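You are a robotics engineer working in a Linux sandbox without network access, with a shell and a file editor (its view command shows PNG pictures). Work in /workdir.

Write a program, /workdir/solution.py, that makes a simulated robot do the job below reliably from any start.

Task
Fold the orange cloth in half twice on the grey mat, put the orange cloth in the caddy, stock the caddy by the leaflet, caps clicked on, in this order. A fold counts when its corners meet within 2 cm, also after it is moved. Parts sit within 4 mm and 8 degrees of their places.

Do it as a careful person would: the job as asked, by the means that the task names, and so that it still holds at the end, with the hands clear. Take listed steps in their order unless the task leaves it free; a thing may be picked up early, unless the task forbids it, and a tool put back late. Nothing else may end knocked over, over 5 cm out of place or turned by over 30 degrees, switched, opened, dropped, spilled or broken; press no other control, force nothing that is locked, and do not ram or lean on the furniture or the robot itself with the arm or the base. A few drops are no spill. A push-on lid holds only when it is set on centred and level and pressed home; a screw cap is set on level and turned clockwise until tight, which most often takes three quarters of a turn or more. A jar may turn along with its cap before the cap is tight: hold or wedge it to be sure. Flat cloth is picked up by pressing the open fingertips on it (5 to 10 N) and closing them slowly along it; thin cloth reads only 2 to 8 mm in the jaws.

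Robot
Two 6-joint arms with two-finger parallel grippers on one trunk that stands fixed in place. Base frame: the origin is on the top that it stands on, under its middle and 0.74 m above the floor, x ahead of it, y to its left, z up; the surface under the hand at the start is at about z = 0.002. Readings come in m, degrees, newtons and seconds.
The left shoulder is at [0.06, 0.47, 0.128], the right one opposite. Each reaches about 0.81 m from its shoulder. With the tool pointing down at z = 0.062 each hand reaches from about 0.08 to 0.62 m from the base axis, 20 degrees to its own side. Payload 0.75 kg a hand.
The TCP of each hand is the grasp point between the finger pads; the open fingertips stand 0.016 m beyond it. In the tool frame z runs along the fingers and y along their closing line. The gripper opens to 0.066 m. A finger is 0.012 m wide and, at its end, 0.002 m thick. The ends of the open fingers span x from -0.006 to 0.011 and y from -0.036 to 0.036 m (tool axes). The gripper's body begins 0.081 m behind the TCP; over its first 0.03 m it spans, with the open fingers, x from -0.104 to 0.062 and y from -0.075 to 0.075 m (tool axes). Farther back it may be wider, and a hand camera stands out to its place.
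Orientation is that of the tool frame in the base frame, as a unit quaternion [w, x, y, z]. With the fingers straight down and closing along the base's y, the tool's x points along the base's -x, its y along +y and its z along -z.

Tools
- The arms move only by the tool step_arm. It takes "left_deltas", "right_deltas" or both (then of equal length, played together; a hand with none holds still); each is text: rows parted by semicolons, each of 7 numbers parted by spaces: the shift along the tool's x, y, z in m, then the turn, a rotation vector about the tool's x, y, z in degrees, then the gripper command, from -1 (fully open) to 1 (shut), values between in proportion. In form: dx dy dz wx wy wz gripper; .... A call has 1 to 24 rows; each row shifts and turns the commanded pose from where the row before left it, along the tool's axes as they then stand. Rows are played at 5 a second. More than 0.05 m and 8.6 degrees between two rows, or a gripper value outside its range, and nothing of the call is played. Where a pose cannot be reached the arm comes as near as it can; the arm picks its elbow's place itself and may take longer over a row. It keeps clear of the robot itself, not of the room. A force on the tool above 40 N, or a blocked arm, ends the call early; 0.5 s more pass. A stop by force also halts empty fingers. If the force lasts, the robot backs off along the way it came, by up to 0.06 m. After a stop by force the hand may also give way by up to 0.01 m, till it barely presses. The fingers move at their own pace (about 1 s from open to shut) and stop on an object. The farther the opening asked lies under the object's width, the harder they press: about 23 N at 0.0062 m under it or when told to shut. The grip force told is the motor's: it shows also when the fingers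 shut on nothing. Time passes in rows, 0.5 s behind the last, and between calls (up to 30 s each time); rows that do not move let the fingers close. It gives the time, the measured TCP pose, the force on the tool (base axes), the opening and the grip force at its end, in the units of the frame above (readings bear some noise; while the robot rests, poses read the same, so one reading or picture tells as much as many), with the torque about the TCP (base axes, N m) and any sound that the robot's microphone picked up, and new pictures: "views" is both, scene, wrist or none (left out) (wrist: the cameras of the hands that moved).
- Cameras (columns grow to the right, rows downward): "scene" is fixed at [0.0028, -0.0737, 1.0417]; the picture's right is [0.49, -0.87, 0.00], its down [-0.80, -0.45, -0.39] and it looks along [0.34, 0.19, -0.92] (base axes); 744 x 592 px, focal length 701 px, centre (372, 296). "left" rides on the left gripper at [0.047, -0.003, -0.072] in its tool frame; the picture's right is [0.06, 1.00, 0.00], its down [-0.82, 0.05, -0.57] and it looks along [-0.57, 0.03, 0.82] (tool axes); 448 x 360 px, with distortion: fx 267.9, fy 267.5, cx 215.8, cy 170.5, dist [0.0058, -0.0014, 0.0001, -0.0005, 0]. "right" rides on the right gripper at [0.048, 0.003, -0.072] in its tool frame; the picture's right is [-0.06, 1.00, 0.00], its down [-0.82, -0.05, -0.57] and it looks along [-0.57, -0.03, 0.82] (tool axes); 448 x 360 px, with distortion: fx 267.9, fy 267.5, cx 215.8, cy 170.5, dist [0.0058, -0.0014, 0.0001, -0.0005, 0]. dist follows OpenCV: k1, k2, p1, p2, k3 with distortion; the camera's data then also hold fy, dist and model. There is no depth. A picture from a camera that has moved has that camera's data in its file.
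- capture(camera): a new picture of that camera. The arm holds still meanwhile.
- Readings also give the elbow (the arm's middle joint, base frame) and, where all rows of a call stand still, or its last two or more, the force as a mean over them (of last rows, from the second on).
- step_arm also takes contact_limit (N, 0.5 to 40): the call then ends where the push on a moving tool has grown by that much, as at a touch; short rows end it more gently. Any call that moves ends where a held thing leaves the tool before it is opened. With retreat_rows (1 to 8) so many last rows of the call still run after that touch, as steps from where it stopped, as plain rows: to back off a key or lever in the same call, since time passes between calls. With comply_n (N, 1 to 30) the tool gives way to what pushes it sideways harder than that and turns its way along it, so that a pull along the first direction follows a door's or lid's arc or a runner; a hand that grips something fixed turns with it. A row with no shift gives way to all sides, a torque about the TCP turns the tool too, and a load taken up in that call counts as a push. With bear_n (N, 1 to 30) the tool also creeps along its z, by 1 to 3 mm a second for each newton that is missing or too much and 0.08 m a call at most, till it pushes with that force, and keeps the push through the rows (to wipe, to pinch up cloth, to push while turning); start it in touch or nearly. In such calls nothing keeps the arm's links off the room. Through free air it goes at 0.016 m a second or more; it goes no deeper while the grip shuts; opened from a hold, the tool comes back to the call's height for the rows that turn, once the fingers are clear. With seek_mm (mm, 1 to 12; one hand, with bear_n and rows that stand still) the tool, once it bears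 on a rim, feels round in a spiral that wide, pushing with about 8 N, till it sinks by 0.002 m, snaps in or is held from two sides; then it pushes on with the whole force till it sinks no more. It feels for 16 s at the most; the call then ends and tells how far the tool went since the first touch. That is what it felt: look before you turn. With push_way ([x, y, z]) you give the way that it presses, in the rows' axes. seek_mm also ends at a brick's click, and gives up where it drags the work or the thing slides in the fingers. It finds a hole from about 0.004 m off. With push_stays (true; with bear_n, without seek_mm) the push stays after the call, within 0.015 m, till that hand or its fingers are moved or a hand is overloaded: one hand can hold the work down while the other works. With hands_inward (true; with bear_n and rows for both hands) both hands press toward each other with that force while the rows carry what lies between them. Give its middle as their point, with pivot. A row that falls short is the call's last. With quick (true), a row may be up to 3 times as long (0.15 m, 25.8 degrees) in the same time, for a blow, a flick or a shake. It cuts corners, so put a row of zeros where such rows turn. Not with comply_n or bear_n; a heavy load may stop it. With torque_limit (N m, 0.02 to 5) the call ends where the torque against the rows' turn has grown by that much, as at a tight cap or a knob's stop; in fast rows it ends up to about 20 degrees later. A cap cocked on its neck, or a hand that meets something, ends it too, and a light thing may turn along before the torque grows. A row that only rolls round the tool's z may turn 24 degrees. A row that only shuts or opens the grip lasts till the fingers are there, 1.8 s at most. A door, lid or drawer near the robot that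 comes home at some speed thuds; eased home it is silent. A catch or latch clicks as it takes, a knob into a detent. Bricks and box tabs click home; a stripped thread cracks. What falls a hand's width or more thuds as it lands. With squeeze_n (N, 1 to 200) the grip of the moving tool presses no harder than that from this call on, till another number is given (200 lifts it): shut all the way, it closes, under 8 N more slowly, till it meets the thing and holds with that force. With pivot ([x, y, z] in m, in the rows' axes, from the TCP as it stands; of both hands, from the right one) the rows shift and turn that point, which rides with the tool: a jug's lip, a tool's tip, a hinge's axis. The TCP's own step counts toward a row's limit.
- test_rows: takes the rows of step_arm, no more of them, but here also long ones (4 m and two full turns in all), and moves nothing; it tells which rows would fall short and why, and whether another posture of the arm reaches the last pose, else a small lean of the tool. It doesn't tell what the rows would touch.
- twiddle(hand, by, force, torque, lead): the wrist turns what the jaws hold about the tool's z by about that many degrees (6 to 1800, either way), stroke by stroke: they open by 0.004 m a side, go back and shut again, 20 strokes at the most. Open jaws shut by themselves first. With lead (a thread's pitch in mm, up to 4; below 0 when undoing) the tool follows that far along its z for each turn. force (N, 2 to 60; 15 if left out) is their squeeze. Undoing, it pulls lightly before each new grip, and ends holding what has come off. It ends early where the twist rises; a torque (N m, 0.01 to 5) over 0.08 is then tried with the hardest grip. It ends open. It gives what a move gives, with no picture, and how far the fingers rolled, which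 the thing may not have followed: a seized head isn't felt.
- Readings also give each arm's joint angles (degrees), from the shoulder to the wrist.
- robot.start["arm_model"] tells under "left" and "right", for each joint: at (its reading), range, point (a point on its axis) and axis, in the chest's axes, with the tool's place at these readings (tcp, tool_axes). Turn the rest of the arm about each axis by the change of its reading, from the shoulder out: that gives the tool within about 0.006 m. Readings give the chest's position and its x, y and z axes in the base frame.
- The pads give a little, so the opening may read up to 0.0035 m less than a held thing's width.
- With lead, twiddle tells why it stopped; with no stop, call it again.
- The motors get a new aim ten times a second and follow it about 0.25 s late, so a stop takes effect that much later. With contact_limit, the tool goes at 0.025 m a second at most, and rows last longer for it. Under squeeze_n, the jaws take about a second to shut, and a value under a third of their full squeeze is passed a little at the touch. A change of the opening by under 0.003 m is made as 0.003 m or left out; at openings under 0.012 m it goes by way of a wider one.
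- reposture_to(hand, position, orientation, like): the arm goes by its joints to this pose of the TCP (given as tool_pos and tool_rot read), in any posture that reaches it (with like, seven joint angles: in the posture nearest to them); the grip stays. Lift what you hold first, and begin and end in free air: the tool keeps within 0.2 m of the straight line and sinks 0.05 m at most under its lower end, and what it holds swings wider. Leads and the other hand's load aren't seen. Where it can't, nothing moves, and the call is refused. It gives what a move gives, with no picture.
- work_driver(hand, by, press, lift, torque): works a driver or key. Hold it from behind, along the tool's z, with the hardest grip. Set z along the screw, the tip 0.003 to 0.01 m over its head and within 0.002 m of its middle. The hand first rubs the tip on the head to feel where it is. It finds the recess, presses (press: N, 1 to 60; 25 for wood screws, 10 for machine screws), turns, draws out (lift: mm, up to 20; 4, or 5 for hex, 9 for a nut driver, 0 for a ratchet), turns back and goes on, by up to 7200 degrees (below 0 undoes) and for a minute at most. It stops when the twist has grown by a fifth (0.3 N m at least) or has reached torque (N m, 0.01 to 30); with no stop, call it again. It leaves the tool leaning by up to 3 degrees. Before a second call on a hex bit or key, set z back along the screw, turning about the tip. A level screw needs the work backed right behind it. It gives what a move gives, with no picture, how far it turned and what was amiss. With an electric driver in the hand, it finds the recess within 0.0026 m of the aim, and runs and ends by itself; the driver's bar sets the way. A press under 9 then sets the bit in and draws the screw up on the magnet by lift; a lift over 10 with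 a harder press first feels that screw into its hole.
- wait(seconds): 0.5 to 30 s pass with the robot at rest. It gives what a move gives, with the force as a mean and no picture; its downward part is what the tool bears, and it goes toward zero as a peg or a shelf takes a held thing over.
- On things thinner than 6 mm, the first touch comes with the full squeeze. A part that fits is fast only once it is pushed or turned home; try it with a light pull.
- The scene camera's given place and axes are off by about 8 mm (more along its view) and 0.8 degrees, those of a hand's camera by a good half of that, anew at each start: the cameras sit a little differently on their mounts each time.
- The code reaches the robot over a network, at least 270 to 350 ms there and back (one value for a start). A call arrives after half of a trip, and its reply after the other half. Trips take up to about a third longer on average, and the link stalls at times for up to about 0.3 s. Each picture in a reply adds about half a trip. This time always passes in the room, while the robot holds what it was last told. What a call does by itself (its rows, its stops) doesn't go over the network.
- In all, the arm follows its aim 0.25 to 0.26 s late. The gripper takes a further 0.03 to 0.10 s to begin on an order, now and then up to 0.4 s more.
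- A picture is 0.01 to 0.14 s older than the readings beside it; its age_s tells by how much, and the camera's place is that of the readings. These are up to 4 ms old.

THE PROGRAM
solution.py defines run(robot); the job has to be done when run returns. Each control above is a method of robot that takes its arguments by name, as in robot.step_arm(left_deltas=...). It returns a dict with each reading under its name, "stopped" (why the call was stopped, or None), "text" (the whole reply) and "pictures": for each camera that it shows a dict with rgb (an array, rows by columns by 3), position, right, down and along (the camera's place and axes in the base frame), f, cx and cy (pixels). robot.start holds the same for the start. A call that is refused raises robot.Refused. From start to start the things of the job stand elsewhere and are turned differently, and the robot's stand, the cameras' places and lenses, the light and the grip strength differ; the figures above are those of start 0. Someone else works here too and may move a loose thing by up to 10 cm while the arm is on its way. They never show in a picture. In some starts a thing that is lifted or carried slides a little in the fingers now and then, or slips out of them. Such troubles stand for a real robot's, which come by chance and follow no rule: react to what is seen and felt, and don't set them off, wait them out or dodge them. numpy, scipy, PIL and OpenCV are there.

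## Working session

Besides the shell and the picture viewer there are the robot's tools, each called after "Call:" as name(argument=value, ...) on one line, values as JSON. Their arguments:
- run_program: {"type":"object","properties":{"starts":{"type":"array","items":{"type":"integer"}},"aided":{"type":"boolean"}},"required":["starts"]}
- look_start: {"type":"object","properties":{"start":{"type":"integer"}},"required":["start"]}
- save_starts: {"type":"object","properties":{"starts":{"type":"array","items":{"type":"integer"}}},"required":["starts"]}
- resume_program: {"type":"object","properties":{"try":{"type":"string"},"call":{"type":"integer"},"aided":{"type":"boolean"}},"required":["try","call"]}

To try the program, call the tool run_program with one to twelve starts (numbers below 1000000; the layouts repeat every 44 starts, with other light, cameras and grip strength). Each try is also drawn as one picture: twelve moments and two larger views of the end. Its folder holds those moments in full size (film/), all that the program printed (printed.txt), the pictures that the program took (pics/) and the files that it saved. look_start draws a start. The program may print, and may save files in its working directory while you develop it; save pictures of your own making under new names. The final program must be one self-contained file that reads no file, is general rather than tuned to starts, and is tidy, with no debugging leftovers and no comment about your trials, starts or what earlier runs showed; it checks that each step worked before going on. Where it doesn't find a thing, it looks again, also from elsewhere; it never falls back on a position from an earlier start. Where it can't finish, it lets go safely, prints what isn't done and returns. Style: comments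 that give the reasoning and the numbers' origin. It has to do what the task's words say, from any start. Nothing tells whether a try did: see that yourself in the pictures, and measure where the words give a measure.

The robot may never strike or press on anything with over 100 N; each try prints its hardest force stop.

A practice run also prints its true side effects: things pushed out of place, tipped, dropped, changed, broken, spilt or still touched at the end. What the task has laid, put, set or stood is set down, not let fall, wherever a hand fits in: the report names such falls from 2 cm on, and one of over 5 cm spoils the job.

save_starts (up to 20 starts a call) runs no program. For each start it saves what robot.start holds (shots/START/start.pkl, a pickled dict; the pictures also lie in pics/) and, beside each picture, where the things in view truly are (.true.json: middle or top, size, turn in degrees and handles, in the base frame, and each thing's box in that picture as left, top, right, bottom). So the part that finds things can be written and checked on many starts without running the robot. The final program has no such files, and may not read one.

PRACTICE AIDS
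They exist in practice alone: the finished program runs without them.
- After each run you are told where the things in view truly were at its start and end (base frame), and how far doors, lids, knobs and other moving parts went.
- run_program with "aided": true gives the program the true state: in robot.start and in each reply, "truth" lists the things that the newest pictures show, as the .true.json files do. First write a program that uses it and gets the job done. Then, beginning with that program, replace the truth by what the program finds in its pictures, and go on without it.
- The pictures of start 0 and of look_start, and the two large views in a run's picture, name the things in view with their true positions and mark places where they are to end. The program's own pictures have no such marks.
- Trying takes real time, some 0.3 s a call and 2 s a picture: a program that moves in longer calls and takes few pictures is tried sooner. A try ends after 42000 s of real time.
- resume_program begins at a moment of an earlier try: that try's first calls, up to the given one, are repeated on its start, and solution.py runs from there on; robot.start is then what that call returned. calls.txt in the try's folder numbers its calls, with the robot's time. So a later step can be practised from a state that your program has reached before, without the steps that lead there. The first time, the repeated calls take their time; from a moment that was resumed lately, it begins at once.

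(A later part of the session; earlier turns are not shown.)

```bash
cd /workdir && cat src/a_kin.py src/c_arm.py
```

```text
"""Fold a cloth twice, lay it in the caddy and stock the caddy as its leaflet shows.

Lengths are in m and angles in degrees. Poses are (position, rotation matrix) in the base frame.
"""
import itertools

import cv2
import numpy as np
from scipy import ndimage
from scipy.optimize import least_squares
from scipy.spatial.transform import Rotation


class Trouble(Exception):
    """A step that cannot be finished."""


# ---------------------------------------------------------------------------------------------
# Geometry and kinematics
# ---------------------------------------------------------------------------------------------

UP = np.array([0.0, 0.0, 1.0])
FINGERS_DOWN = np.diag([-1.0, 1.0, -1.0])

# The chain of robot.start["arm_model"] with all joints at zero: a turning base, shoulder, elbow
# and a wrist whose three axes meet in one point.
SHOULDER = {"left": np.array([0.06, 0.47, 0.128]), "right": np.array([0.06, -0.47, 0.128])}
UPPER_ARM = np.array([0.0595, 0.0, 0.3])
FOREARM = 0.3
WRIST_TO_TCP = 0.2
JOINT_RANGE = np.array([[-175, 175], [-104, 70], [2, 178], [-175, 175], [-105, 126], [-175, 175]])

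# The gripper. The middle of the fingertips' end lies 0.016 beyond the TCP and, as they span x
# from -0.006 to 0.011, a little to the camera's side.
FULL_OPENING = 0.066
TIP = np.array([0.0023, 0.0, 0.016])
CAMERA_AT = np.array([0.047, 0.0, -0.072])
CAMERA_LOOKS = np.array([-0.573, 0.0, 0.819])


def rot_y(angle):
    c, s = np.cos(np.radians(angle)), np.sin(np.radians(angle))
    return np.array([[c, 0, s], [0, 1, 0], [-s, 0, c]])


def rot_z(angle):
    c, s = np.cos(np.radians(angle)), np.sin(np.radians(angle))
    return np.array([[c, -s, 0], [s, c, 0], [0, 0, 1]])


def rot(vector):
    """The matrix of a rotation vector."""
    return cv2.Rodrigues(np.radians(np.asarray(vector, float)))[0]


def rotvec(matrix):
    return Rotation.from_matrix(matrix).as_rotvec(degrees=True)


def norm(v):
    return np.linalg.norm(v, axis=-1)


def unit(v):
    return v / (norm(v)[..., None] + 1e-12)


def heading(v):
    return np.degrees(np.arctan2(v[1], v[0]))


def toward(angle):
    """The level unit vector with this heading."""
    return rot_z(angle)[:, 0]


def wrap(angle, period=360):
    return (angle + period / 2) % period - period / 2


def at_height(p, z):
    return np.array([p[0], p[1], z])


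def tool_rot(yaw, lean=0.0, bank=0.0):
    """Fingers down with the camera looking along yaw; lean swings the tips forward along yaw.

    The closing line stays level, so that both fingertips meet a flat top together, unless bank
    swings the tips to the left.
    """
    return rot_z(yaw) @ rot([bank, 0, 0]) @ rot_y(-lean) @ FINGERS_DOWN


def forward(side, q):
    """TCP position and rotation at joint angles q, with each joint's point and axis."""
    base = rot_z(q[0])
    upper = base @ rot_y(q[1])
    fore = upper @ rot_y(q[2])
    rolled = fore @ rot_z(q[3])
    bent = rolled @ rot_y(q[4])
    tool = bent @ rot_z(q[5])
    elbow = SHOULDER[side] + upper @ UPPER_ARM
    wrist = elbow + fore[:, 2] * FOREARM
    points = np.array([SHOULDER[side], SHOULDER[side], elbow, wrist, wrist, wrist])
    axes = np.array([UP, base[:, 1], upper[:, 1], fore[:, 2], rolled[:, 1], bent[:, 2]])
    return wrist + tool[:, 2] * WRIST_TO_TCP, tool, points, axes


def inverse(side, p, R):
    """Joint angles for a TCP pose, elbow up and wrist bent down. Out of reach: arm straight."""
    wrist = p - R[:, 2] * WRIST_TO_TCP - SHOULDER[side]
    upper = norm(UPPER_ARM)
    offset = np.degrees(np.arctan2(UPPER_ARM[0], UPPER_ARM[2]))
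    cos_bend = (wrist @ wrist - upper ** 2 - FOREARM ** 2) / (2 * upper * FOREARM)
    bend = np.arccos(np.clip(cos_bend, -1, 1))
    slant = np.arctan2(norm(wrist[:2]), wrist[2])
    slant -= np.arctan2(FOREARM * np.sin(bend), upper + FOREARM * np.cos(bend))
    q = [heading(wrist), np.degrees(slant) - offset, np.degrees(bend) + offset]
    M = (rot_z(q[0]) @ rot_y(q[1] + q[2])).T @ R
    return np.array(q + [heading(M[:, 2]), np.degrees(np.arccos(np.clip(M[2, 2], -1, 1))),
                         heading([-M[2, 0], M[2, 1]])])


def reachable(side, p, R, margin=6):
    """The margin covers the joints' zero errors. A nearly straight elbow or wrist is shunned,
    since there small steps of the tool ask for large turns of the joints."""
    q = inverse(side, p, R)
    inside = np.all(q > JOINT_RANGE[:, 0] + margin) and np.all(q < JOINT_RANGE[:, 1] - margin)
    return bool(inside and q[2] > 28 + margin and q[4] > 15 and abs(q[3]) < 100)


def jacobian(side, q):
    """TCP shift (m) and turn (rad) for one radian of each joint."""
    p, _, points, axes = forward(side, q)
    return np.hstack([np.cross(axes, p - points), axes]).T


def gravity_torque(side, q):
    """The joints' load from rough link masses; only its run with the posture matters."""
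    _, R, points, axes = forward(side, q)
    elbow, wrist = points[2], points[3]
    links = [(2, 0.8, (SHOULDER[side] + elbow) / 2), (3, 0.6, (elbow + wrist) / 2),
             (5, 0.5, wrist + R[:, 2] * 0.07), (6, 0.1, wrist + R @ [-0.06, 0, 0.1])]
    torque = np.zeros(6)
    for joints, mass, centre in links:
        arm = centre - points[:joints]
        torque[:joints] += 9.81 * mass * (arm[:, 0] * axes[:joints, 1] - arm[:, 1] * axes[:joints, 0])
    return torque


def between(side, start, end, fractions):
    """Poses on the straight way. The tool rolls the way round that its last joint allows."""
    (p0, R0), (p1, R1) = start, end
    swing, roll = swing_and_roll(side, start, end)
    return [(p0 + (p1 - p0) * t, rot(swing * t) @ R0 @ rot_z(roll * t)) for t in fractions]


def swing_and_roll(side, start, end):
    R0, R1 = start[1], end[1]
    axis = np.cross(R0[:, 2], R1[:, 2])
    swing = unit(axis) * np.degrees(np.arctan2(norm(axis), R0[:, 2] @ R1[:, 2]))
    roll = heading(((rot(swing) @ R0).T @ R1)[:, 0])
    by_joint = inverse(side, *end)[5] - inverse(side, *start)[5]
    return swing, roll + 360 * np.round((by_joint - roll) / 360)


def looking_at(target, yaw, lean, height):
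    """The TCP pose at this height whose camera has the target in the middle of its picture."""
    R = tool_rot(yaw, lean)
    ray, offset = R @ CAMERA_LOOKS, R @ CAMERA_AT
    return target - ray * (height + offset[2] - target[2]) / -ray[2] - offset, R
# ---------------------------------------------------------------------------------------------
# Moving the arms
# ---------------------------------------------------------------------------------------------

ROWS_PER_CALL = 24
ROW_TURN = 6.0      # of the 8.6 degrees that a row may turn; the rest is room for the trailing
TRAVEL = 0.03       # m a row (0.15 m/s) in free air
GIVE = 0.2          # degrees that a joint's reading lags for each N m, measured against the table
SAFE_Z = 0.19       # the fingertips then clear the tallest part, 0.118, with a cap in them


def trailing(side, joints, way):
    """How far each joint's command lies ahead of its reading; way (-1 to 1) is how it last turned.

    Measured in free air: the friction has a fixed part and one that grows with the load, and the
    shoulder also droops under the load.
    """
    load = gravity_torque(side, joints)
    friction = np.array([0.12, 0.15, 0.1, 0.12, 0.12, 0.12]) + np.array([0, 0.1, 0.07, 0, 0, 0]) * np.abs(load)
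    return way * friction - np.array([0, 0.17, 0, 0, 0, 0]) * load


class Arms:
    """Both arms, addressed in true poses.

    Rows are steps from the last command, which is never told. It is taken to lie ahead of the
    joint readings by the trailing, so each move also makes up for what the one before fell short.
    """

    def __init__(self, robot, world):
        self.robot, self.world, self.reply = robot, world, robot.start
        self.way = {side: np.zeros(6) for side in SHOULDER}
        self.snaps = 0      # heard so far
        self.lead = {}      # of a command that was left beyond something firm
        self.jaws = {side: self.opening(side) for side in SHOULDER}

    def joints(self, side):
        return inverse(side, *read_pose(self.reply, side))

    def pose(self, side):
        return self.world.tool_pose(side, self.joints(side))

    def tip(self, side):
        p, R = self.pose(side)
        return p + R @ TIP

    def opening(self, side):
        return self.reply[side + "_opening"]

    def told(self, side):
        """The joint readings that the last command would give in free air."""
        return self.joints(side) + self.lead.get(side, 0)

    def play(self, tracks, look=False, tied=False, **options):
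        """Run equally long tracks of (joint readings, opening), one per hand, as rows.

        Says whether they ran to their end. What hands fall short that are tied to something is
        not made up for: that would wind the soft arms up, and they would spring when let go.
        """
        steps = [self.steps(side, track) for side, track in tracks.items()]
        rows = []
        for together in zip(*steps):    # a step that is too long for one row is split
            parts = 1 + int(max(max(norm(shift) / 0.049, norm(turn) / 8.5) for shift, turn, _ in together))
            rows += [[" ".join(f"{v:.6f}" for v in (*shift @ rot(turn * k / parts) / parts, *turn / parts, grip))
                      for shift, turn, grip in together] for k in range(parts)]
        for first in range(0, len(rows), ROWS_PER_CALL):
            lines = zip(*rows[first:first + ROWS_PER_CALL])
            last = first + ROWS_PER_CALL >= len(rows)
            self.reply = self.robot.step_arm(**{side + "_deltas": "; ".join(own) for side, own in zip(tracks, lines)},
                                             views="wrist" if look and last else "none", **options)
            self.snaps += "snap" in self.reply["text"]
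            dbg_move(self, {s: t[first:first + ROWS_PER_CALL] or t for s, t in tracks.items()}, options)  #DBG
            if self.reply["stopped"] or "out of reach" in self.reply["text"]:
                return False
        if tied:
            self.lead.update({side: track[-1][0] - self.joints(side) for side, track in tracks.items()})
        return True

    def steps(self, side, track):
        """(shift, turn, gripper command) from each command of the track to the next."""
        before, steps = self.told(side), []
        self.lead.pop(side, None)
        p0, R0 = forward(side, before + trailing(side, before, self.way[side]))[:2]
        for joints, self.jaws[side] in track:
            # A joint that is asked for a tenth of a degree or more counts as turning that way.
            self.way[side] = np.clip(self.way[side] + 20 * (joints - before), -1, 1)
            p, R = forward(side, joints + trailing(side, joints, self.way[side]))[:2]
            steps.append((R0.T @ (p - p0), rotvec(R0.T @ R), np.clip(1 - 2 * self.jaws[side] / FULL_OPENING, -1, 1)))
            before, p0, R0 = joints, p, R
        return steps

    def track(self, routes, step):
        """Tracks along routes of poses; the hands pass their n-th poses at the same time."""
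        tracks = {side: [] for side in routes}
        here = {side: self.world.tool_pose(side, self.told(side)) for side in routes}
        *_, last = legs = list(zip(*routes.values()))
        for leg in legs:
            count = 0 if leg is not last else 1
            for side, end in zip(routes, leg):
                swing, roll = swing_and_roll(side, here[side], end)
                count = max(count, norm(end[0] - here[side][0]) / step, np.hypot(norm(swing), roll) / ROW_TURN)
            count = int(np.ceil(count - 1e-3))
            for side, end in zip(routes, leg):
                poses = between(side, here[side], end, np.linspace(0, 1, count + 1)[1:])
                tracks[side] += [(self.world.joints_for(side, pose), self.jaws[side]) for pose in poses]
                here[side] = end
        return tracks

    def move_all(self, routes, step=TRAVEL, rest=0, look=False, **options):
        tracks = self.track(routes, step)
        # A picture is up to 0.14 s older than its readings, so the hand rests a row before it.
        rest = max(rest, int(look))
        return self.play({side: t + t[-1:] * rest for side, t in tracks.items()}, look, **options)

    def move(self, side, *route, **options):
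        return self.move_all({side: route}, **options)

    def set_jaws(self, openings, rows=1, look=False, **options):
        tracks = {side: [(self.joints(side), o)
                         for o in np.linspace(self.jaws[side], opening, rows + 1)[1:]]
                  for side, opening in openings.items()}
        return self.play(tracks, look, **options)

    def settle(self, poses, within=0.001, tries=3):
        """Move again till the fingertips lie this close to where the poses put them."""
        for _ in range(tries):
            off = {side: [pose] for side, pose in poses.items()
                   if norm(self.tip(side) - pose[0] - pose[1] @ TIP) > within}
            if off:
                self.move_all(off, rest=1)

    def push(self, side, pose, force=0.0, rows=4):
        """Go to a pose that may be blocked, and press down on it with this force.

        Each joint is led by its own share of the load. A command that merely lies lower would
        tilt the soft arm and drag the work sideways.
        """
        start, end = self.told(side), self.world.joints_for(side, pose)
        end = end - GIVE * force * jacobian(side, end)[2]
        track = [(joints, self.jaws[side]) for joints in np.linspace(start, end, rows + 1)[1:]]
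        self.play({side: track + track[-1:]}, tied=True)

    def view(self, side):
        """The hand's picture at the end of the last move, or a new one."""
        if side not in self.reply.get("pictures", {}):
            self.reply = {**self.reply, "pictures": self.robot.capture(camera=side)["pictures"]}
        return View(self.reply, side, self.world)

    def look(self, poses):
        self.move_all({side: [pose] for side, pose in poses.items()}, look=True)
        return [self.view(side) for side in poses]


# ---------------------------------------------------------------------------------------------
# The first look round
# ---------------------------------------------------------------------------------------------

def survey_pose(x, y, yaw):
    return np.array([x, y, 0.27]), tool_rot(yaw, -12)


# Places over the table from which the cameras cover all that the hands can reach. The fingers hide
# the lower corners of a picture, so the views overlap and turn.
SURVEY = [{"left": survey_pose(*left), "right": survey_pose(*right)} for left, right in (
    ((0.33, 0.42, 0), (0.27, -0.16, 10)), ((0.30, 0.24, 0), (0.25, -0.30, 40)),
    ((0.33, 0.20, -50), (0.36, -0.34, 90)), ((0.27, 0.32, -110), (0.20, -0.22, -10)),
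    ((0.30, 0.42, -150), (0.40, -0.26, 130)), ((0.42, 0.36, -120), (0.30, -0.22, 60)))]
ELSEWHERE = [survey_pose(*place) for place in (
    (0.26, 0.50, 20), (0.40, 0.46, -60), (0.38, 0.24, 60), (0.28, 0.16, 40), (0.22, 0.14, -60),
    (0.26, 0.10, -140), (0.16, 0.24, -150), (0.24, 0.30, 170))]
PARKED = {"left": (np.array([0.30, 0.36, 0.27]), tool_rot(-20)),
          "right": (np.array([0.28, -0.44, 0.27]), tool_rot(20))}


def check_poses(side, target, turns, leans, height):
    """Reachable poses that look at the target from several sides."""
    outward = heading(target - SHOULDER[side])
    poses = [looking_at(target, outward + turn, lean, height) for turn, lean in zip(turns, leans)]
    return [pose for pose in poses if reachable(side, *pose) and pose[0][0] < 0.45]


def survey(arms):
    """Find the mat and the caddy, and calibrate both arms on them. Gives the views."""
    world = arms.world
    arms.set_jaws({side: FULL_OPENING for side in SHOULDER})
    views = [view for poses in SURVEY for view in arms.look(poses)]
    for side in SHOULDER:
        own = [view for view in views if view.side == side]
        world.mounts[side] = (np.mean([v.given_mount[0] for v in own], 0),
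                              Rotation.from_matrix([v.given_mount[1] for v in own]).mean().as_matrix())
        world.learn_cast(own)
    world.adjust(views, ("fingers",), WIDE)

    mat = find_rectangle(views, View.grey, MAT_HALF, MAT_TOP)
    if mat is None:
        raise Trouble("the mat was not found")
    world.put("mat", *mat)
    if not find_caddy(world, [view for view in views if view.side == "left"], ("mat",)):
        raise Trouble("the caddy was not found")
    world.adjust(views, ("mat", "caddy"), WIDE, keep=False)

    # Lower and leaning postures, like those of the work, pin the joints' zeros down.
    middle = world.pose("mat")[0]
    for offset, turns, leans in (((0.12, 0.1), (-25, 25), (25, 10)), ((-0.1, 0.1), (-70, 0, 70), (0, 20, 0)),
                                 ((0.1, -0.1), (-40, 40), (-15, 15))):
        for pose in check_poses("right", middle + [*offset, 0], turns, leans, 0.16):
            views += arms.look({"right": pose})
    arms.move("right", PARKED["right"])
    for target, turns, leans in ((world.point("caddy", SOCKETS.mean(0)), (-100, -35, 35, 100), (0, -15, 0, 0)),
                                 (middle + [-0.05, 0.13, 0], (-20, 15), (15, 30)),
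                                 (middle + [0.08, 0.08, 0], (0,), (35,))):
        for pose in check_poses("left", target, turns, leans, 0.18):
            views += arms.look({"left": pose})
    arms.move("left", PARKED["left"])
    world.adjust(views, ("mat", "caddy"), WIDE)
    return views
```

```bash
cd /workdir && cat src/d_room.py src/e_find.py src/f_sheet.py
```

```text
# ---------------------------------------------------------------------------------------------
# Keeping clear of things
# ---------------------------------------------------------------------------------------------


def box_points(low, high, spacing=0.014):
    ticks = [np.linspace(a, b, 2 + int((b - a) / spacing)) for a, b in zip(low, high)]
    grid = np.stack(np.meshgrid(*ticks), -1).reshape(-1, 3)
    return grid[((grid == low) | (grid == high)).any(1)]


def box_distance(points, low, high):
    beyond = np.maximum(low - points, points - high)
    return norm(np.maximum(beyond, 0)) + np.minimum(beyond.max(-1), 0)


def post_distance(points, foot, radius, height):
    """Distance from an upright cylinder."""
    out, up = norm(points[..., :2] - foot[:2]) - radius, points[..., 2] - foot[2] - height
    return np.hypot(np.maximum(out, 0), np.maximum(up, 0)) + np.minimum(np.maximum(out, up), 0)


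# Pictures show the gripper's body as a cross within its stated box: the fingers' rail, a housing
# on a stalk, the camera opposite it, and the wrist behind them (tool frame).
HAND_BOXES = np.array([[[-0.035, -0.075, -0.125], [0.035, 0.075, -0.081]],
                       [[-0.106, -0.027, -0.145], [-0.035, 0.027, -0.081]],
                       [[0.035, -0.013, -0.1], [0.064, 0.013, -0.065]],
                       [[-0.038, -0.038, -0.24], [0.038, 0.038, -0.125]]])
BODY_POINTS = np.vstack([box_points(*box) for box in HAND_BOXES])
FOREARM_RADIUS = 0.045


def finger_points(opening):
    """Points round both fingers, which widen from their ends as finger_lines() tells."""
    back = np.linspace(0, 0.09, 16)[:, None, None]
    across, out = np.linspace(0, 1, 5)[:, None], np.linspace(0, 1, 3)
    x = (0.0074 + 0.18 * back) * across + np.maximum(-0.0028 - 0.363 * back, -0.033) * (1 - across)
    y = opening / 2 + np.minimum(0.002 + 0.511 * back, 0.042) * out
    finger = np.stack(np.broadcast_arrays(x, y, TIP[2] - back), -1).reshape(-1, 3)
    return np.vstack([finger, finger * [1, -1, 1]])


def forearm_points(side, pose):
    elbow, wrist = forward(side, inverse(side, *pose))[2][2:4]
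    return np.linspace(elbow, wrist, 9)


def hands_gap(poses):
    """The room between the two hands and their forearms."""
    gaps = []
    for side, other in itertools.permutations(poses):
        (p, R), (q, S) = poses[side], poses[other]
        for points, radius in ((p + BODY_POINTS[::2] @ R.T, 0), (forearm_points(side, (p, R)), FOREARM_RADIUS)):
            gaps += [box_distance((points - q) @ S, *box).min() - radius for box in HAND_BOXES]
    left, right = (forearm_points(side, poses[side]) for side in SHOULDER)
    return min(*gaps, norm(left[:, None] - right).min() - 2 * FOREARM_RADIUS)


class Room:
    """What stands on the table."""

    def __init__(self, world):
        self.world = world
        self.feet, self.stocked = {}, {}    # of the parts: on the table, and in the caddy's frame

    def parts(self):
        return {**self.feet, **{name: self.world.point("caddy", own) for name, own in self.stocked.items()}}

    def on_table(self, p):
        """Whether a part can stand here: beside the caddy, short of the leaflet, within reach."""
        return (box_distance(self.world.own("caddy", p), BLOCK[0], TRAY[1]) > 0.003
                and -0.08 < p[0] < self.world.pose("mat")[0][0] + 0.21
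                and 0.09 < norm((p - SHOULDER["left"])[:2]) < 0.68)

    def distance(self, points, skip=()):
        # The leaflet leans back by 36 degrees from about the mat's far edge, on the caddy's side.
        mat = self.world.pose("mat")[0]
        leaflet = np.maximum((mat[0] + 0.168 - points[:, 0]) * 0.81 + points[:, 2] * 0.59,
                             mat[1] + 0.21 - points[:, 1])
        found = [leaflet, mat[0] + 0.36 - points[:, 0], post_distance(points, np.zeros(3), 0.045, 1)]
        found += [post_distance(points, shoulder, 0.075, 0.06) for shoulder in SHOULDER.values()]
        own = self.world.own("caddy", points)
        inside_tray = (TRAY_HALF - np.abs(own - TRAY_MIDDLE)[:, :2]).min(1)
        found += [box_distance(own, *BLOCK), np.maximum(box_distance(own, *TRAY), inside_tray)]
        for name, foot in self.parts().items():
            if name not in skip:
                found += [post_distance(points, foot, *post) for post in PARTS[name].posts]
        return np.min(found, 0)

    def clearance(self, pose, opening, skip=()):
        """The least room round the hand. The table counts only for what is not a finger."""
        p, R = pose
        body, fingers = p + BODY_POINTS @ R.T, p + finger_points(opening) @ R.T
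        return min(body[:, 2].min(), self.distance(np.vstack([body, fingers]), skip).min())


def tip_pose(tip, angles):
    """The TCP pose that has the fingertips' end at this place; angles as tool_rot() takes them."""
    R = tool_rot(*angles)
    return tip - R @ TIP, R


def strain(side, pose):
    """A cost, in the measure of degrees of tilt, that grows as the elbow straightens."""
    return 3 * max(0, 62 - inverse(side, *pose)[2]) if reachable(side, *pose) else np.inf


def wrist_roll(side, place):
    return inverse(side, *tip_pose(*place))[5]


def stances(room, side, choices, opening, rises=(0,), skip=(), most=30):
    """The usable ones among (cost, fingertip place, angles), best first, also when so much higher."""
    rated = [(cost + np.hypot(*angles[1:]) + max(strain(side, tip_pose(tip + UP * h, angles)) for h in rises),
              tip, angles) for cost, tip, angles in choices]
    usable = []
    for cost, tip, angles in sorted(rated, key=lambda choice: choice[0]):
        if cost == np.inf or len(usable) == most:
            break
        clear = min(room.clearance(tip_pose(tip + UP * h, angles), opening, skip) for h in rises)
        if clear > 0.008:
            usable.append((cost + 3000 * max(0, 0.022 - clear), tip, angles))
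    return sorted(usable, key=lambda choice: choice[0])


def good_stances(room, choices, opening, rises=(0,)):
    """For one hand or two that leave each other room: {side: (fingertip place, angles)}, best first.

    There is one for each way round that the wrists can be rolled.
    """
    each = [[(cost, place, wrist_roll(side, place) > 0)
             for cost, *place in stances(room, side, options, opening, rises, most=60)]
            for side, options in choices.items()]
    given = set()
    for together in sorted(itertools.product(*each), key=lambda pair: sum(choice[0] for choice in pair)):
        _, places, rolls = zip(*together)
        poses = {side: tip_pose(*place) for side, place in zip(choices, places)}
        if rolls not in given and (len(poses) == 1 or hands_gap(poses) > 0.02):
            given.add(rolls)
            yield dict(zip(choices, places))


def best_stance(room, choices, opening, rises=(0,)):
    return next(good_stances(room, choices, opening, rises), None)


def aloft(side, pose):
    """The pose lifted to the safe height, and drawn toward the shoulder if that overstretches the arm."""
    p, R = at_height(pose[0], max(pose[0][2], SAFE_Z)), pose[1]
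    while inverse(side, p, R)[2] < 42:
        p = p + 0.005 * unit(at_height(SHOULDER[side] - p, 0))
    return p, R


def travel(arms, goals, look=False):
    """Up to the safe height, across and down. A hand that would be in the way is parked first."""
    def routes(ends):
        return {side: [aloft(side, arms.pose(side)), aloft(side, end), end] for side, end in ends.items()}

    def roomy(ends):
        ways = {side: [arms.pose(side)] * 9 for side in SHOULDER}
        ways.update({side: between(side, *route[:2], np.linspace(0.2, 1, 8)) + route[2:]
                     for side, route in routes(ends).items()})
        return all(hands_gap(dict(zip(ways, poses))) > 0.015 for poses in zip(*ways.values()))

    if not roomy(goals):
        arms.move_all(routes(PARKED))
    return arms.move_all(routes(goals), look=look)
# ---------------------------------------------------------------------------------------------
# Finding the parts
# ---------------------------------------------------------------------------------------------


class Part:
    """A turned part. Its frame has the origin in the middle of its foot and z along its axis.

    profile: (height, radius) in mm, measured in side views, as far up as it has its own colour.
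    grip: the height of the fingertips (mm) that hold it, and the squeeze (N).
    posts: (radius, height) in mm of the cylinders that enclose it.
    colour: the mask of its pixels in a view. contrast: an image that falls at its outline.
    marks: rings of a telling colour as (height, radius, degrees that they face up, colour).
    """

    def __init__(self, profile, posts, grip, colour, contrast, marks, plain_top=True):
        self.profile, self.posts = np.array(profile) * 1e-3, np.array(posts) * 1e-3
        self.colour, self.contrast, self.marks = colour, contrast, marks
        self.radius, self.height = self.posts.max(0)
        self.grip, self.squeeze = grip[0] * 1e-3, grip[1]
        self.middle = self.profile[:, 0].max() / 2
        self.points = np.array([toward(a) * r + UP * z for z, r in self.profile for a in range(0, 360, 12)])
        self.ring = np.arange(len(self.points)) // 30
        self.rings = len(profile) - (not plain_top)

    def outline(self, view, pose):
        """Points along the outline as the view has it, with their tangents and outward ways."""
        points = pose[0] + self.points @ pose[1].T
        pixels = view.pixels(points)
        hull = cv2.convexHull(pixels.astype(np.float32), returnPoints=False).ravel()
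        at, along = [np.zeros((0, 3))], [np.zeros((0, 3))]
        for a, b in zip(hull, np.roll(hull, -1)):
            lower, upper = sorted(self.ring[[a, b]])
            if upper - lower <= 1 and upper < self.rings:    # other sides of the hull bridge a hollow
                count = int(min(norm(pixels[b] - pixels[a]) / 4, 40)) + 1
                at.append(points[a] + np.outer((np.arange(count) + 0.5) / count, points[b] - points[a]))
                along.append(np.tile(unit(points[b] - points[a]), (count, 1)))
        at, along = np.vstack(at), np.vstack(along)
        return at, along, at - points.mean(0)

    def cover(self, view, pose):
        """The pixels that the part may take up."""
        mask = np.zeros(view.shape, np.uint8)
        for radius, height in self.posts:
            rims = np.array([toward(a) * radius + UP * z for z in (0, height) for a in range(0, 360, 30)])
            rims = pose[0] + rims @ pose[1].T
            if view.depth(rims).min() > 0.02:
                cv2.fillConvexPoly(mask, cv2.convexHull(np.round(view.pixels(rims)).astype(np.int32)), 1)
        return mask > 0

    def fit(self, views, pose, spread, free, contrast=None, spans=(16, 12, 8, 5, 3, 3)):
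        """Fit the pose to the outline. spread: how far it may be off along and about its own axes."""
        start, images = pose, [(contrast or self.contrast)(view) for view in views]
        axes = np.kron(np.eye(2), pose[1])
        for span in spans:
            H = axes / np.square(spread) @ axes.T
            g = H @ difference(pose, start)
            for view, image, unhidden in zip(views, images, free):
                at, along, outward = self.outline(view, pose)
                i, found, normal = view.find_edges(at, along, outward, image, span, 0.15, unhidden)
                slopes = view.slopes(at[i], normal)
                J = np.hstack([slopes * 1e-3, np.radians(np.cross(at[i] - pose[0], slopes))])
                miss = ((view.pixels(at[i]) - found) * normal).sum(1)
                weights = 1 / (max(1.0, span / 3) ** 2 + miss ** 2)
                H += J.T @ (J * weights[:, None])
                g += J.T @ (weights * miss)
            pose = moved(pose, -np.linalg.solve(H, g))
        return pose

    def likeness(self, views, pose, free):
        """Two shares: how well the part's colour fills its outline and ends there, and its marks show."""
        hits, seen = np.zeros((2, 1 + len(self.marks)))
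        round_it = np.array([toward(a) for a in range(0, 360, 20)]) @ pose[1].T
        for view, unhidden in zip(views, free):
            at, _, outward = self.outline(view, pose)
            inside, edge, mask = view.pixels(at - outward * 0.3), view.pixels(at), self.colour(view)
            outside = edge + unit(edge - inside) * np.maximum(4, norm(edge - inside) * 0.8)[:, None]
            shown = sample(unhidden, inside, 0, False) & sample(unhidden, outside, 0, False)
            hits[0] += np.sum(shown * (1.0 * sample(mask, inside, 0) - sample(mask, outside, 0))) / max(len(at), 1)
            seen[0] += shown.sum() / max(len(at), 1)
            for k, (z, radius, rise, colour) in enumerate(self.marks, 1):
                points = pose[0] + (pose[1][:, 2] * z + round_it * radius) * 1e-3
                facing = unit(round_it + pose[1][:, 2] * np.tan(np.radians(rise)))
                shown = (unit(view.at - points) * facing).sum(1) > 0.25
                shown &= sample(unhidden, view.pixels(points), 0, False)
                hits[k] += np.mean(shown & sample(colour(view), view.pixels(points), 0))
                seen[k] += shown.mean()
        shares = hits / (seen + 0.05)
        return max(shares[0], 0), shares[1:].min()


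def is_red(view):
    return (view.red > 0.8) & (view.red > -1.5 * view.blue)


def is_yellow(view):
    return (view.blue < -0.85) & (view.red > 0.05) & (view.red < 0.15 - 0.28 * view.blue)


def is_green(view):
    return (view.red < -0.05) & (view.blue < -0.2 + 0.15 * view.red) & ~view.teal()


def is_lime(view):
    return (view.red < 0.02) & (view.blue < -0.7) & (view.blue < 2 * view.red)


def is_blue(view):
    return (view.blue > 0.05) & (view.red < -0.2)


def is_white(view):
    return (view.blue > -0.33) & (np.abs(view.red) < 0.22) & (view.light > view.table_light - 0.5)


def is_dark(view):
    return (view.light < view.table_light - 0.7) & (np.abs(view.red - 0.2) < 0.4) & (view.blue > -0.5)


def is_black(view):
    return (view.light < view.table_light - 0.6) & (view.blue > -0.36) & (np.abs(view.red - 0.1) < 0.3)


# In the order of the search: the plainer parts are looked for where the striking ones are not.
PARTS = {
    "blower": Part([(0, 20.5), (26, 21), (40, 23.2), (50, 23.3), (60, 20.8), (70, 16.5), (81, 6)],
                   [(23.5, 74), (10, 118)], (31, 10), is_red, lambda v: -v.tealness, [(55, 22, 15, is_red)]),
    "tube": Part([(0, 12.5), (67, 12.5), (77, 9.5)], [(12.5, 79)], (39, 200),
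                 is_yellow, lambda v: v.tealness + v.warmth, [(45, 12.5, 0, is_yellow)], plain_top=False),
    "pot": Part([(0, 17), (36, 17), (44, 14.5)], [(17, 44)], (24, 200),
                is_green, lambda v: v.tealness, [(44, 7, 89, is_lime)]),
    "bottle": Part([(0, 15.8), (66, 15.8), (74, 11.5), (85, 9)], [(16, 74), (10, 96)], (40, 200),
                   lambda v: is_white(v) | is_blue(v), lambda v: -v.warmth,
                   [(52, 15.8, 0, is_blue), (72, 12.5, 30, is_white)]),
    "lid": Part([(0, 18), (15, 17.7)], [(18, 15)], (3.5, 200), is_green, lambda v: v.tealness, [(15, 11, 89, is_green)]),
    "blue cap": Part([(0, 12), (29, 11.7)], [(12, 29)], (7, 200), is_blue, lambda v: -v.warmth, [(29, 6, 89, is_blue)]),
    "black cap": Part([(0, 13), (17, 12.7)], [(13, 17)], (4, 200), is_dark, lambda v: -v.light, [(17, 7, 89, is_black)])}
STANDING = np.r_[15, 15, 0.3, 0.01, 0.01, 0.01]
LIKE_ENOUGH = 0.3


def upright(foot):
    return np.asarray(foot, float), np.eye(3)


def covers(view, room, but=()):
    masks = [PARTS[name].cover(view, upright(foot)) for name, foot in room.parts().items() if name not in but]
    return np.any([np.zeros(view.shape, bool), *masks], 0)


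def unhidden(view, room, name):
    """The pixels where no finger and no other known part can hide this one or pass for it."""
    return view.free & ~covers(view, room, (name,))


def find_part(room, name, views):
    """The foot of a part that stands on the table, or None."""
    part = PARTS[name]
    free = [unhidden(view, room, name) for view in views]
    height, radius, rise, telling = part.marks[0]
    guesses = []
    for view, shown in zip(views, free):
        for blob in blobs(grow(grow(telling(view) & shown, 2), -3), 15)[:10]:
            middle = view.on_plane(np.argwhere(blob).mean(0)[::-1], height * 1e-3)
            area = blob.sum() * (view.depth(middle) / view.focal[0]) ** 2
            if 0.2 * part.radius ** 2 < area < 3 * part.radius * (part.height + 2 * part.radius):
                # Of an upright wall only the half toward the camera shows.
                behind = unit(at_height(middle - view.at, 0)) * 0.7e-3 * radius * (rise == 0)
                guesses.append(at_height(middle, 0) + behind)
    best = LIKE_ENOUGH, None
    for k, foot in enumerate(guesses):
        if room.on_table(foot) and all(norm(foot - earlier) > 0.006 for earlier in guesses[:k]):
            near = [i for i, view in enumerate(views) if view.sees((foot + UP * part.middle)[None])[0]]
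            near_views, near_free = [views[i] for i in near], [free[i] for i in near]
            pose = part.fit(near_views, upright(foot), STANDING, near_free)
            likeness = np.prod(part.likeness(near_views, pose, near_free))
            if likeness > best[0]:
                best = likeness, at_height(pose[0], 0)
            dbg_like(name, foot, pose[0], likeness, len(near))  #DBG
    return best[1]
# ---------------------------------------------------------------------------------------------
# Seeing the cloth
# ---------------------------------------------------------------------------------------------

SIDE = 0.278        # of the cloth, as it measures lying flat
CLOTH_Z = 0.004     # the top of one layer on the mat


class Sheet:
    """The cloth's outline as the views show it at the height of an edge that lies on the mat."""

    @classmethod
    def seen_in(cls, views, middle, z=CLOTH_Z):
        """The largest orange thing round this place, or None."""
        grid = Map(middle - 0.36, middle + 0.36, 0.001)
        masks, seen = zip(*(grid.warp(view, view.orange(), z) for view in views))
        share = (np.array(masks) * seen).sum(0) / np.maximum(np.sum(seen, 0), 1)
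        found = blobs(share > 0.5, 5000)
        dbg_views(views)  #DBG
        return cls(grid, ndimage.binary_fill_holes(found[0]), share, np.any(seen, 0)) if found else None

    def __init__(self, grid, mask, share, seen):
        self.grid, self.mask, self.share = grid, mask, share
        self.unseen = np.sum(grow(mask, 3) & ~seen)
        self.area = self.mask.sum() * self.grid.cell ** 2 / SIDE ** 2
        self.middle = self.grid.to_table(np.argwhere(self.mask).mean(0)[::-1], 0)
        rim = max(cv2.findContours(self.mask.astype(np.uint8), cv2.RETR_EXTERNAL, cv2.CHAIN_APPROX_NONE)[0], key=len)
        self.yaw = cv2.minAreaRect(rim)[2]
        # The outline runs anticlockwise, with a point for each mm.
        rim = ndimage.gaussian_filter1d(rim[::-1, 0].astype(float), 1, 0, mode="wrap")
        run = np.r_[0, np.cumsum(norm(np.diff(rim, axis=0)))]
        self.rim = self.grid.to_table(np.stack([np.interp(np.arange(run[-1]), run, c) for c in rim.T], 1), 0)

    def border(self, way):
        """The straight line along the side that faces about this way, as (point, outward heading)."""
        way += wrap(self.yaw - way, 90)
        offsets = self.rim - self.middle
        out, along = offsets @ toward(way), offsets @ toward(way + 90)
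        keep = (out > 0) & (np.abs(along) < 0.75 * np.abs(along).max())
        fit = least_squares(lambda line: line[0] + line[1] * along[keep] - out[keep], [np.median(out[keep]), 0],
                            loss="cauchy", f_scale=0.001).x
        return self.middle + toward(way) * fit[0], way - np.degrees(np.arctan(fit[1]))

    def frame(self, way):
        """Where the four borders meet, anticlockwise from the corner ahead and to the left."""
        lines = [self.border(way + 90 * k) for k in range(4)]
        normals = np.array([toward(h)[:2] for _, h in lines])
        reach = np.array([p @ toward(h) for p, h in lines])
        return np.array([at_height(np.linalg.solve(normals[[k, k - 3]], reach[[k, k - 3]]), 0) for k in range(4)])

    def shape(self, way):
        """The frame's sides, and how far each of its corners lies off the outline."""
        frame = self.frame(way)
        return norm(frame - np.roll(frame, -1, 0)), np.array([norm(self.nearest(p) - p) for p in frame])

    def shift_in(self, view, near):
        """How a close view has the straight edge at this place shifted, or None if it is not there."""
        along = unit(np.roll(self.rim, -3, 0) - np.roll(self.rim, 3, 0))
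        points = self.rim + UP * CLOTH_Z
        keep = np.flatnonzero((norm(self.rim - at_height(near, 0)) < 0.05) & view.sees(points))[::2]
        points, outward = points[keep], np.cross(along[keep], UP)
        i, found, _ = view.find_edges(points, along[keep], outward, -view.tealness, 18, 0.15)
        beyond = ((view.on_plane(found, CLOTH_Z) - points[i]) * outward[i]).sum(1)
        if len(i) == 0 or np.sum(np.abs(beyond - np.median(beyond)) < 0.003) < 0.35 * len(keep):
            return None
        dbg("shift %.1f" % (np.median(beyond) * 1e3), np.sum(np.abs(beyond - np.median(beyond)) < 0.003), len(keep))  #DBG
        return unit(outward.sum(0)) * np.median(beyond)

    def still_in(self, view, near):
        """Whether a close view has most of the cloth round this place where it was."""
        points = self.grid.points(CLOTH_Z)[::2, ::2]
        inside = grow(self.mask, -5)[::2, ::2] & (norm(points - near) < 0.035) & view.sees(points)
        orange = sample(view.orange(), view.pixels(points[inside]), 0, False) > 0
        dbg("still", orange.sum(), inside.sum())  #DBG
        return orange.sum() >= 0.6 * inside.sum()

    def nearest(self, p):
        return self.rim[np.argmin(norm(self.rim - at_height(p, 0)))]

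    def edge(self, p, way):
        """Where a line from p leaves the cloth, as a mean over the width of a pinch."""
        offsets = self.rim - at_height(p, 0)
        near = (np.abs(offsets @ toward(way + 90)) < 0.016) & (offsets @ toward(way) > 0)
        return at_height(p, 0) + toward(way) * np.median(offsets[near] @ toward(way))

    def peaks(self):
        """Points of the outline that may be corners: (doubt, index in the outline, inward heading).

        A corner that lies free is sharp, square and at the same place in all views; the end of a
        fold is blunter, and as it stands higher the views disagree about it.
        """
        def chords(mm):
            return [unit(np.roll(self.rim, -sign * mm, 0) - self.rim) for sign in (1, -1)]

        def angles(mm):
            ahead, behind = chords(mm)
            return np.degrees(np.arctan2(np.cross(ahead, behind)[:, 2], (ahead * behind).sum(1))) % 360

        fine, mid, coarse = angles(5), angles(11), angles(22)
        disputed = ndimage.uniform_filter(4 * self.share * (1 - self.share), 21)
        result = []
        for k in np.flatnonzero((mid == ndimage.minimum_filter1d(mid, 31, mode="wrap")) & (mid < 145)):
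            doubt = max(0, fine[k] - 105) + abs(mid[k] - 92) / 2 + abs(coarse[k] - 88) / 2
            doubt += 200 * sample(disputed, self.grid.to_cells(self.rim[k:k + 1]))[0]
            result.append((doubt, k, heading(sum(chords(22))[k])))
        return sorted(result)

    def hems(self):
        """Pairs of peaks that may be the ends of one hem, as (doubt, [(corner, along the hem, across it)] * 2).

        Between neighbouring corners the outline is no longer than the hem and winds little; on
        its way to the opposite corner it has to get round a third one.
        """
        ways = np.roll(self.rim, -8, 0) - np.roll(self.rim, 8, 0)
        ways = np.degrees(np.arctan2(ways[:, 1], ways[:, 0]))
        winding = np.abs(wrap(np.roll(ways, -1) - ways))
        result = []
        for (doubt, i, inward), (other_doubt, j, other_inward) in itertools.permutations(self.peaks()[:8], 2):
            between_them = np.arange(i, i + (j - i) % len(self.rim)) % len(self.rim)
            chord = self.rim[j] - self.rim[i]
            if 0.1 < norm(chord) < SIDE + 0.012 and len(between_them) < 0.55 * len(self.rim):
                ends = (self.rim[i], inward - 45, inward + 45), (self.rim[j], other_inward + 45, other_inward - 45)
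                askew = abs(wrap(ends[0][1] - heading(chord))) + abs(wrap(ends[1][1] - heading(-chord)))
                doubts = (doubt, other_doubt, askew / 6, winding[between_them[18:-18]].sum() / 5,
                          max(0, len(between_them) - 1000 * SIDE) / 2, 300 * max(0, 0.18 - norm(chord)))
                dbg_hem(ends, doubts)  #DBG
                result.append((sum(doubts), ends))
        return sorted(result, key=lambda hem: hem[0])


def caddy_side(world):
    """How far right the caddy reaches."""
    return world.point("caddy", box_points(BLOCK[0], TRAY[1], 1))[:, 1].min()


def work_place(world):
    """Where the cloth is spread: as far left as the mat, the caddy and the right hand's reach allow."""
    x, y, _ = world.pose("mat")[0]
    return np.array([x - 0.035, min(0.03, y + MAT_HALF[0] - 0.004, caddy_side(world) - 0.02) - SIDE / 2 - 0.016, 0])


def look_at_cloth(arms, caddy_first=False):
    """Three views from nearly straight above, turned so that the fingers hide different parts.

    If they miss some of the cloth, more are added from round about.
    """
    arms.jaws.update(dict.fromkeys(SHOULDER, FULL_OPENING))
    place, tray, views = work_place(arms.world), arms.world.point("caddy", TRAY_MIDDLE), []
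    on_mat = [("right", place + [*offset, 0]) for offset in ((0.03, 0), (0.03, 0.1), (0, -0.12), (-0.08, 0.03))]
    at_caddy = [("left", tray + [*offset, 0]) for offset in ((0, 0), (-0.1, -0.08))]
    for side, target in at_caddy + on_mat if caddy_first else on_mat + at_caddy:
        others, fresh = {other: PARKED[other] for other in SHOULDER if other != side}, []
        for turn in (60, 0, -60):
            pose = looking_at(target, heading(target - SHOULDER[side]) + turn, -20, 0.245)
            if reachable(side, *pose):
                travel(arms, {side: pose, **({} if fresh else others)}, look=True)
                fresh.append(arms.view(side))
        arms.world.adjust(fresh, ("mat", "caddy"), CLOSE)
        views += fresh
        sheet = Sheet.seen_in(views, target)
        if sheet and sheet.unseen < 150:
            break
    if not sheet:
        raise Trouble("the cloth was not found")
    return sheet
```

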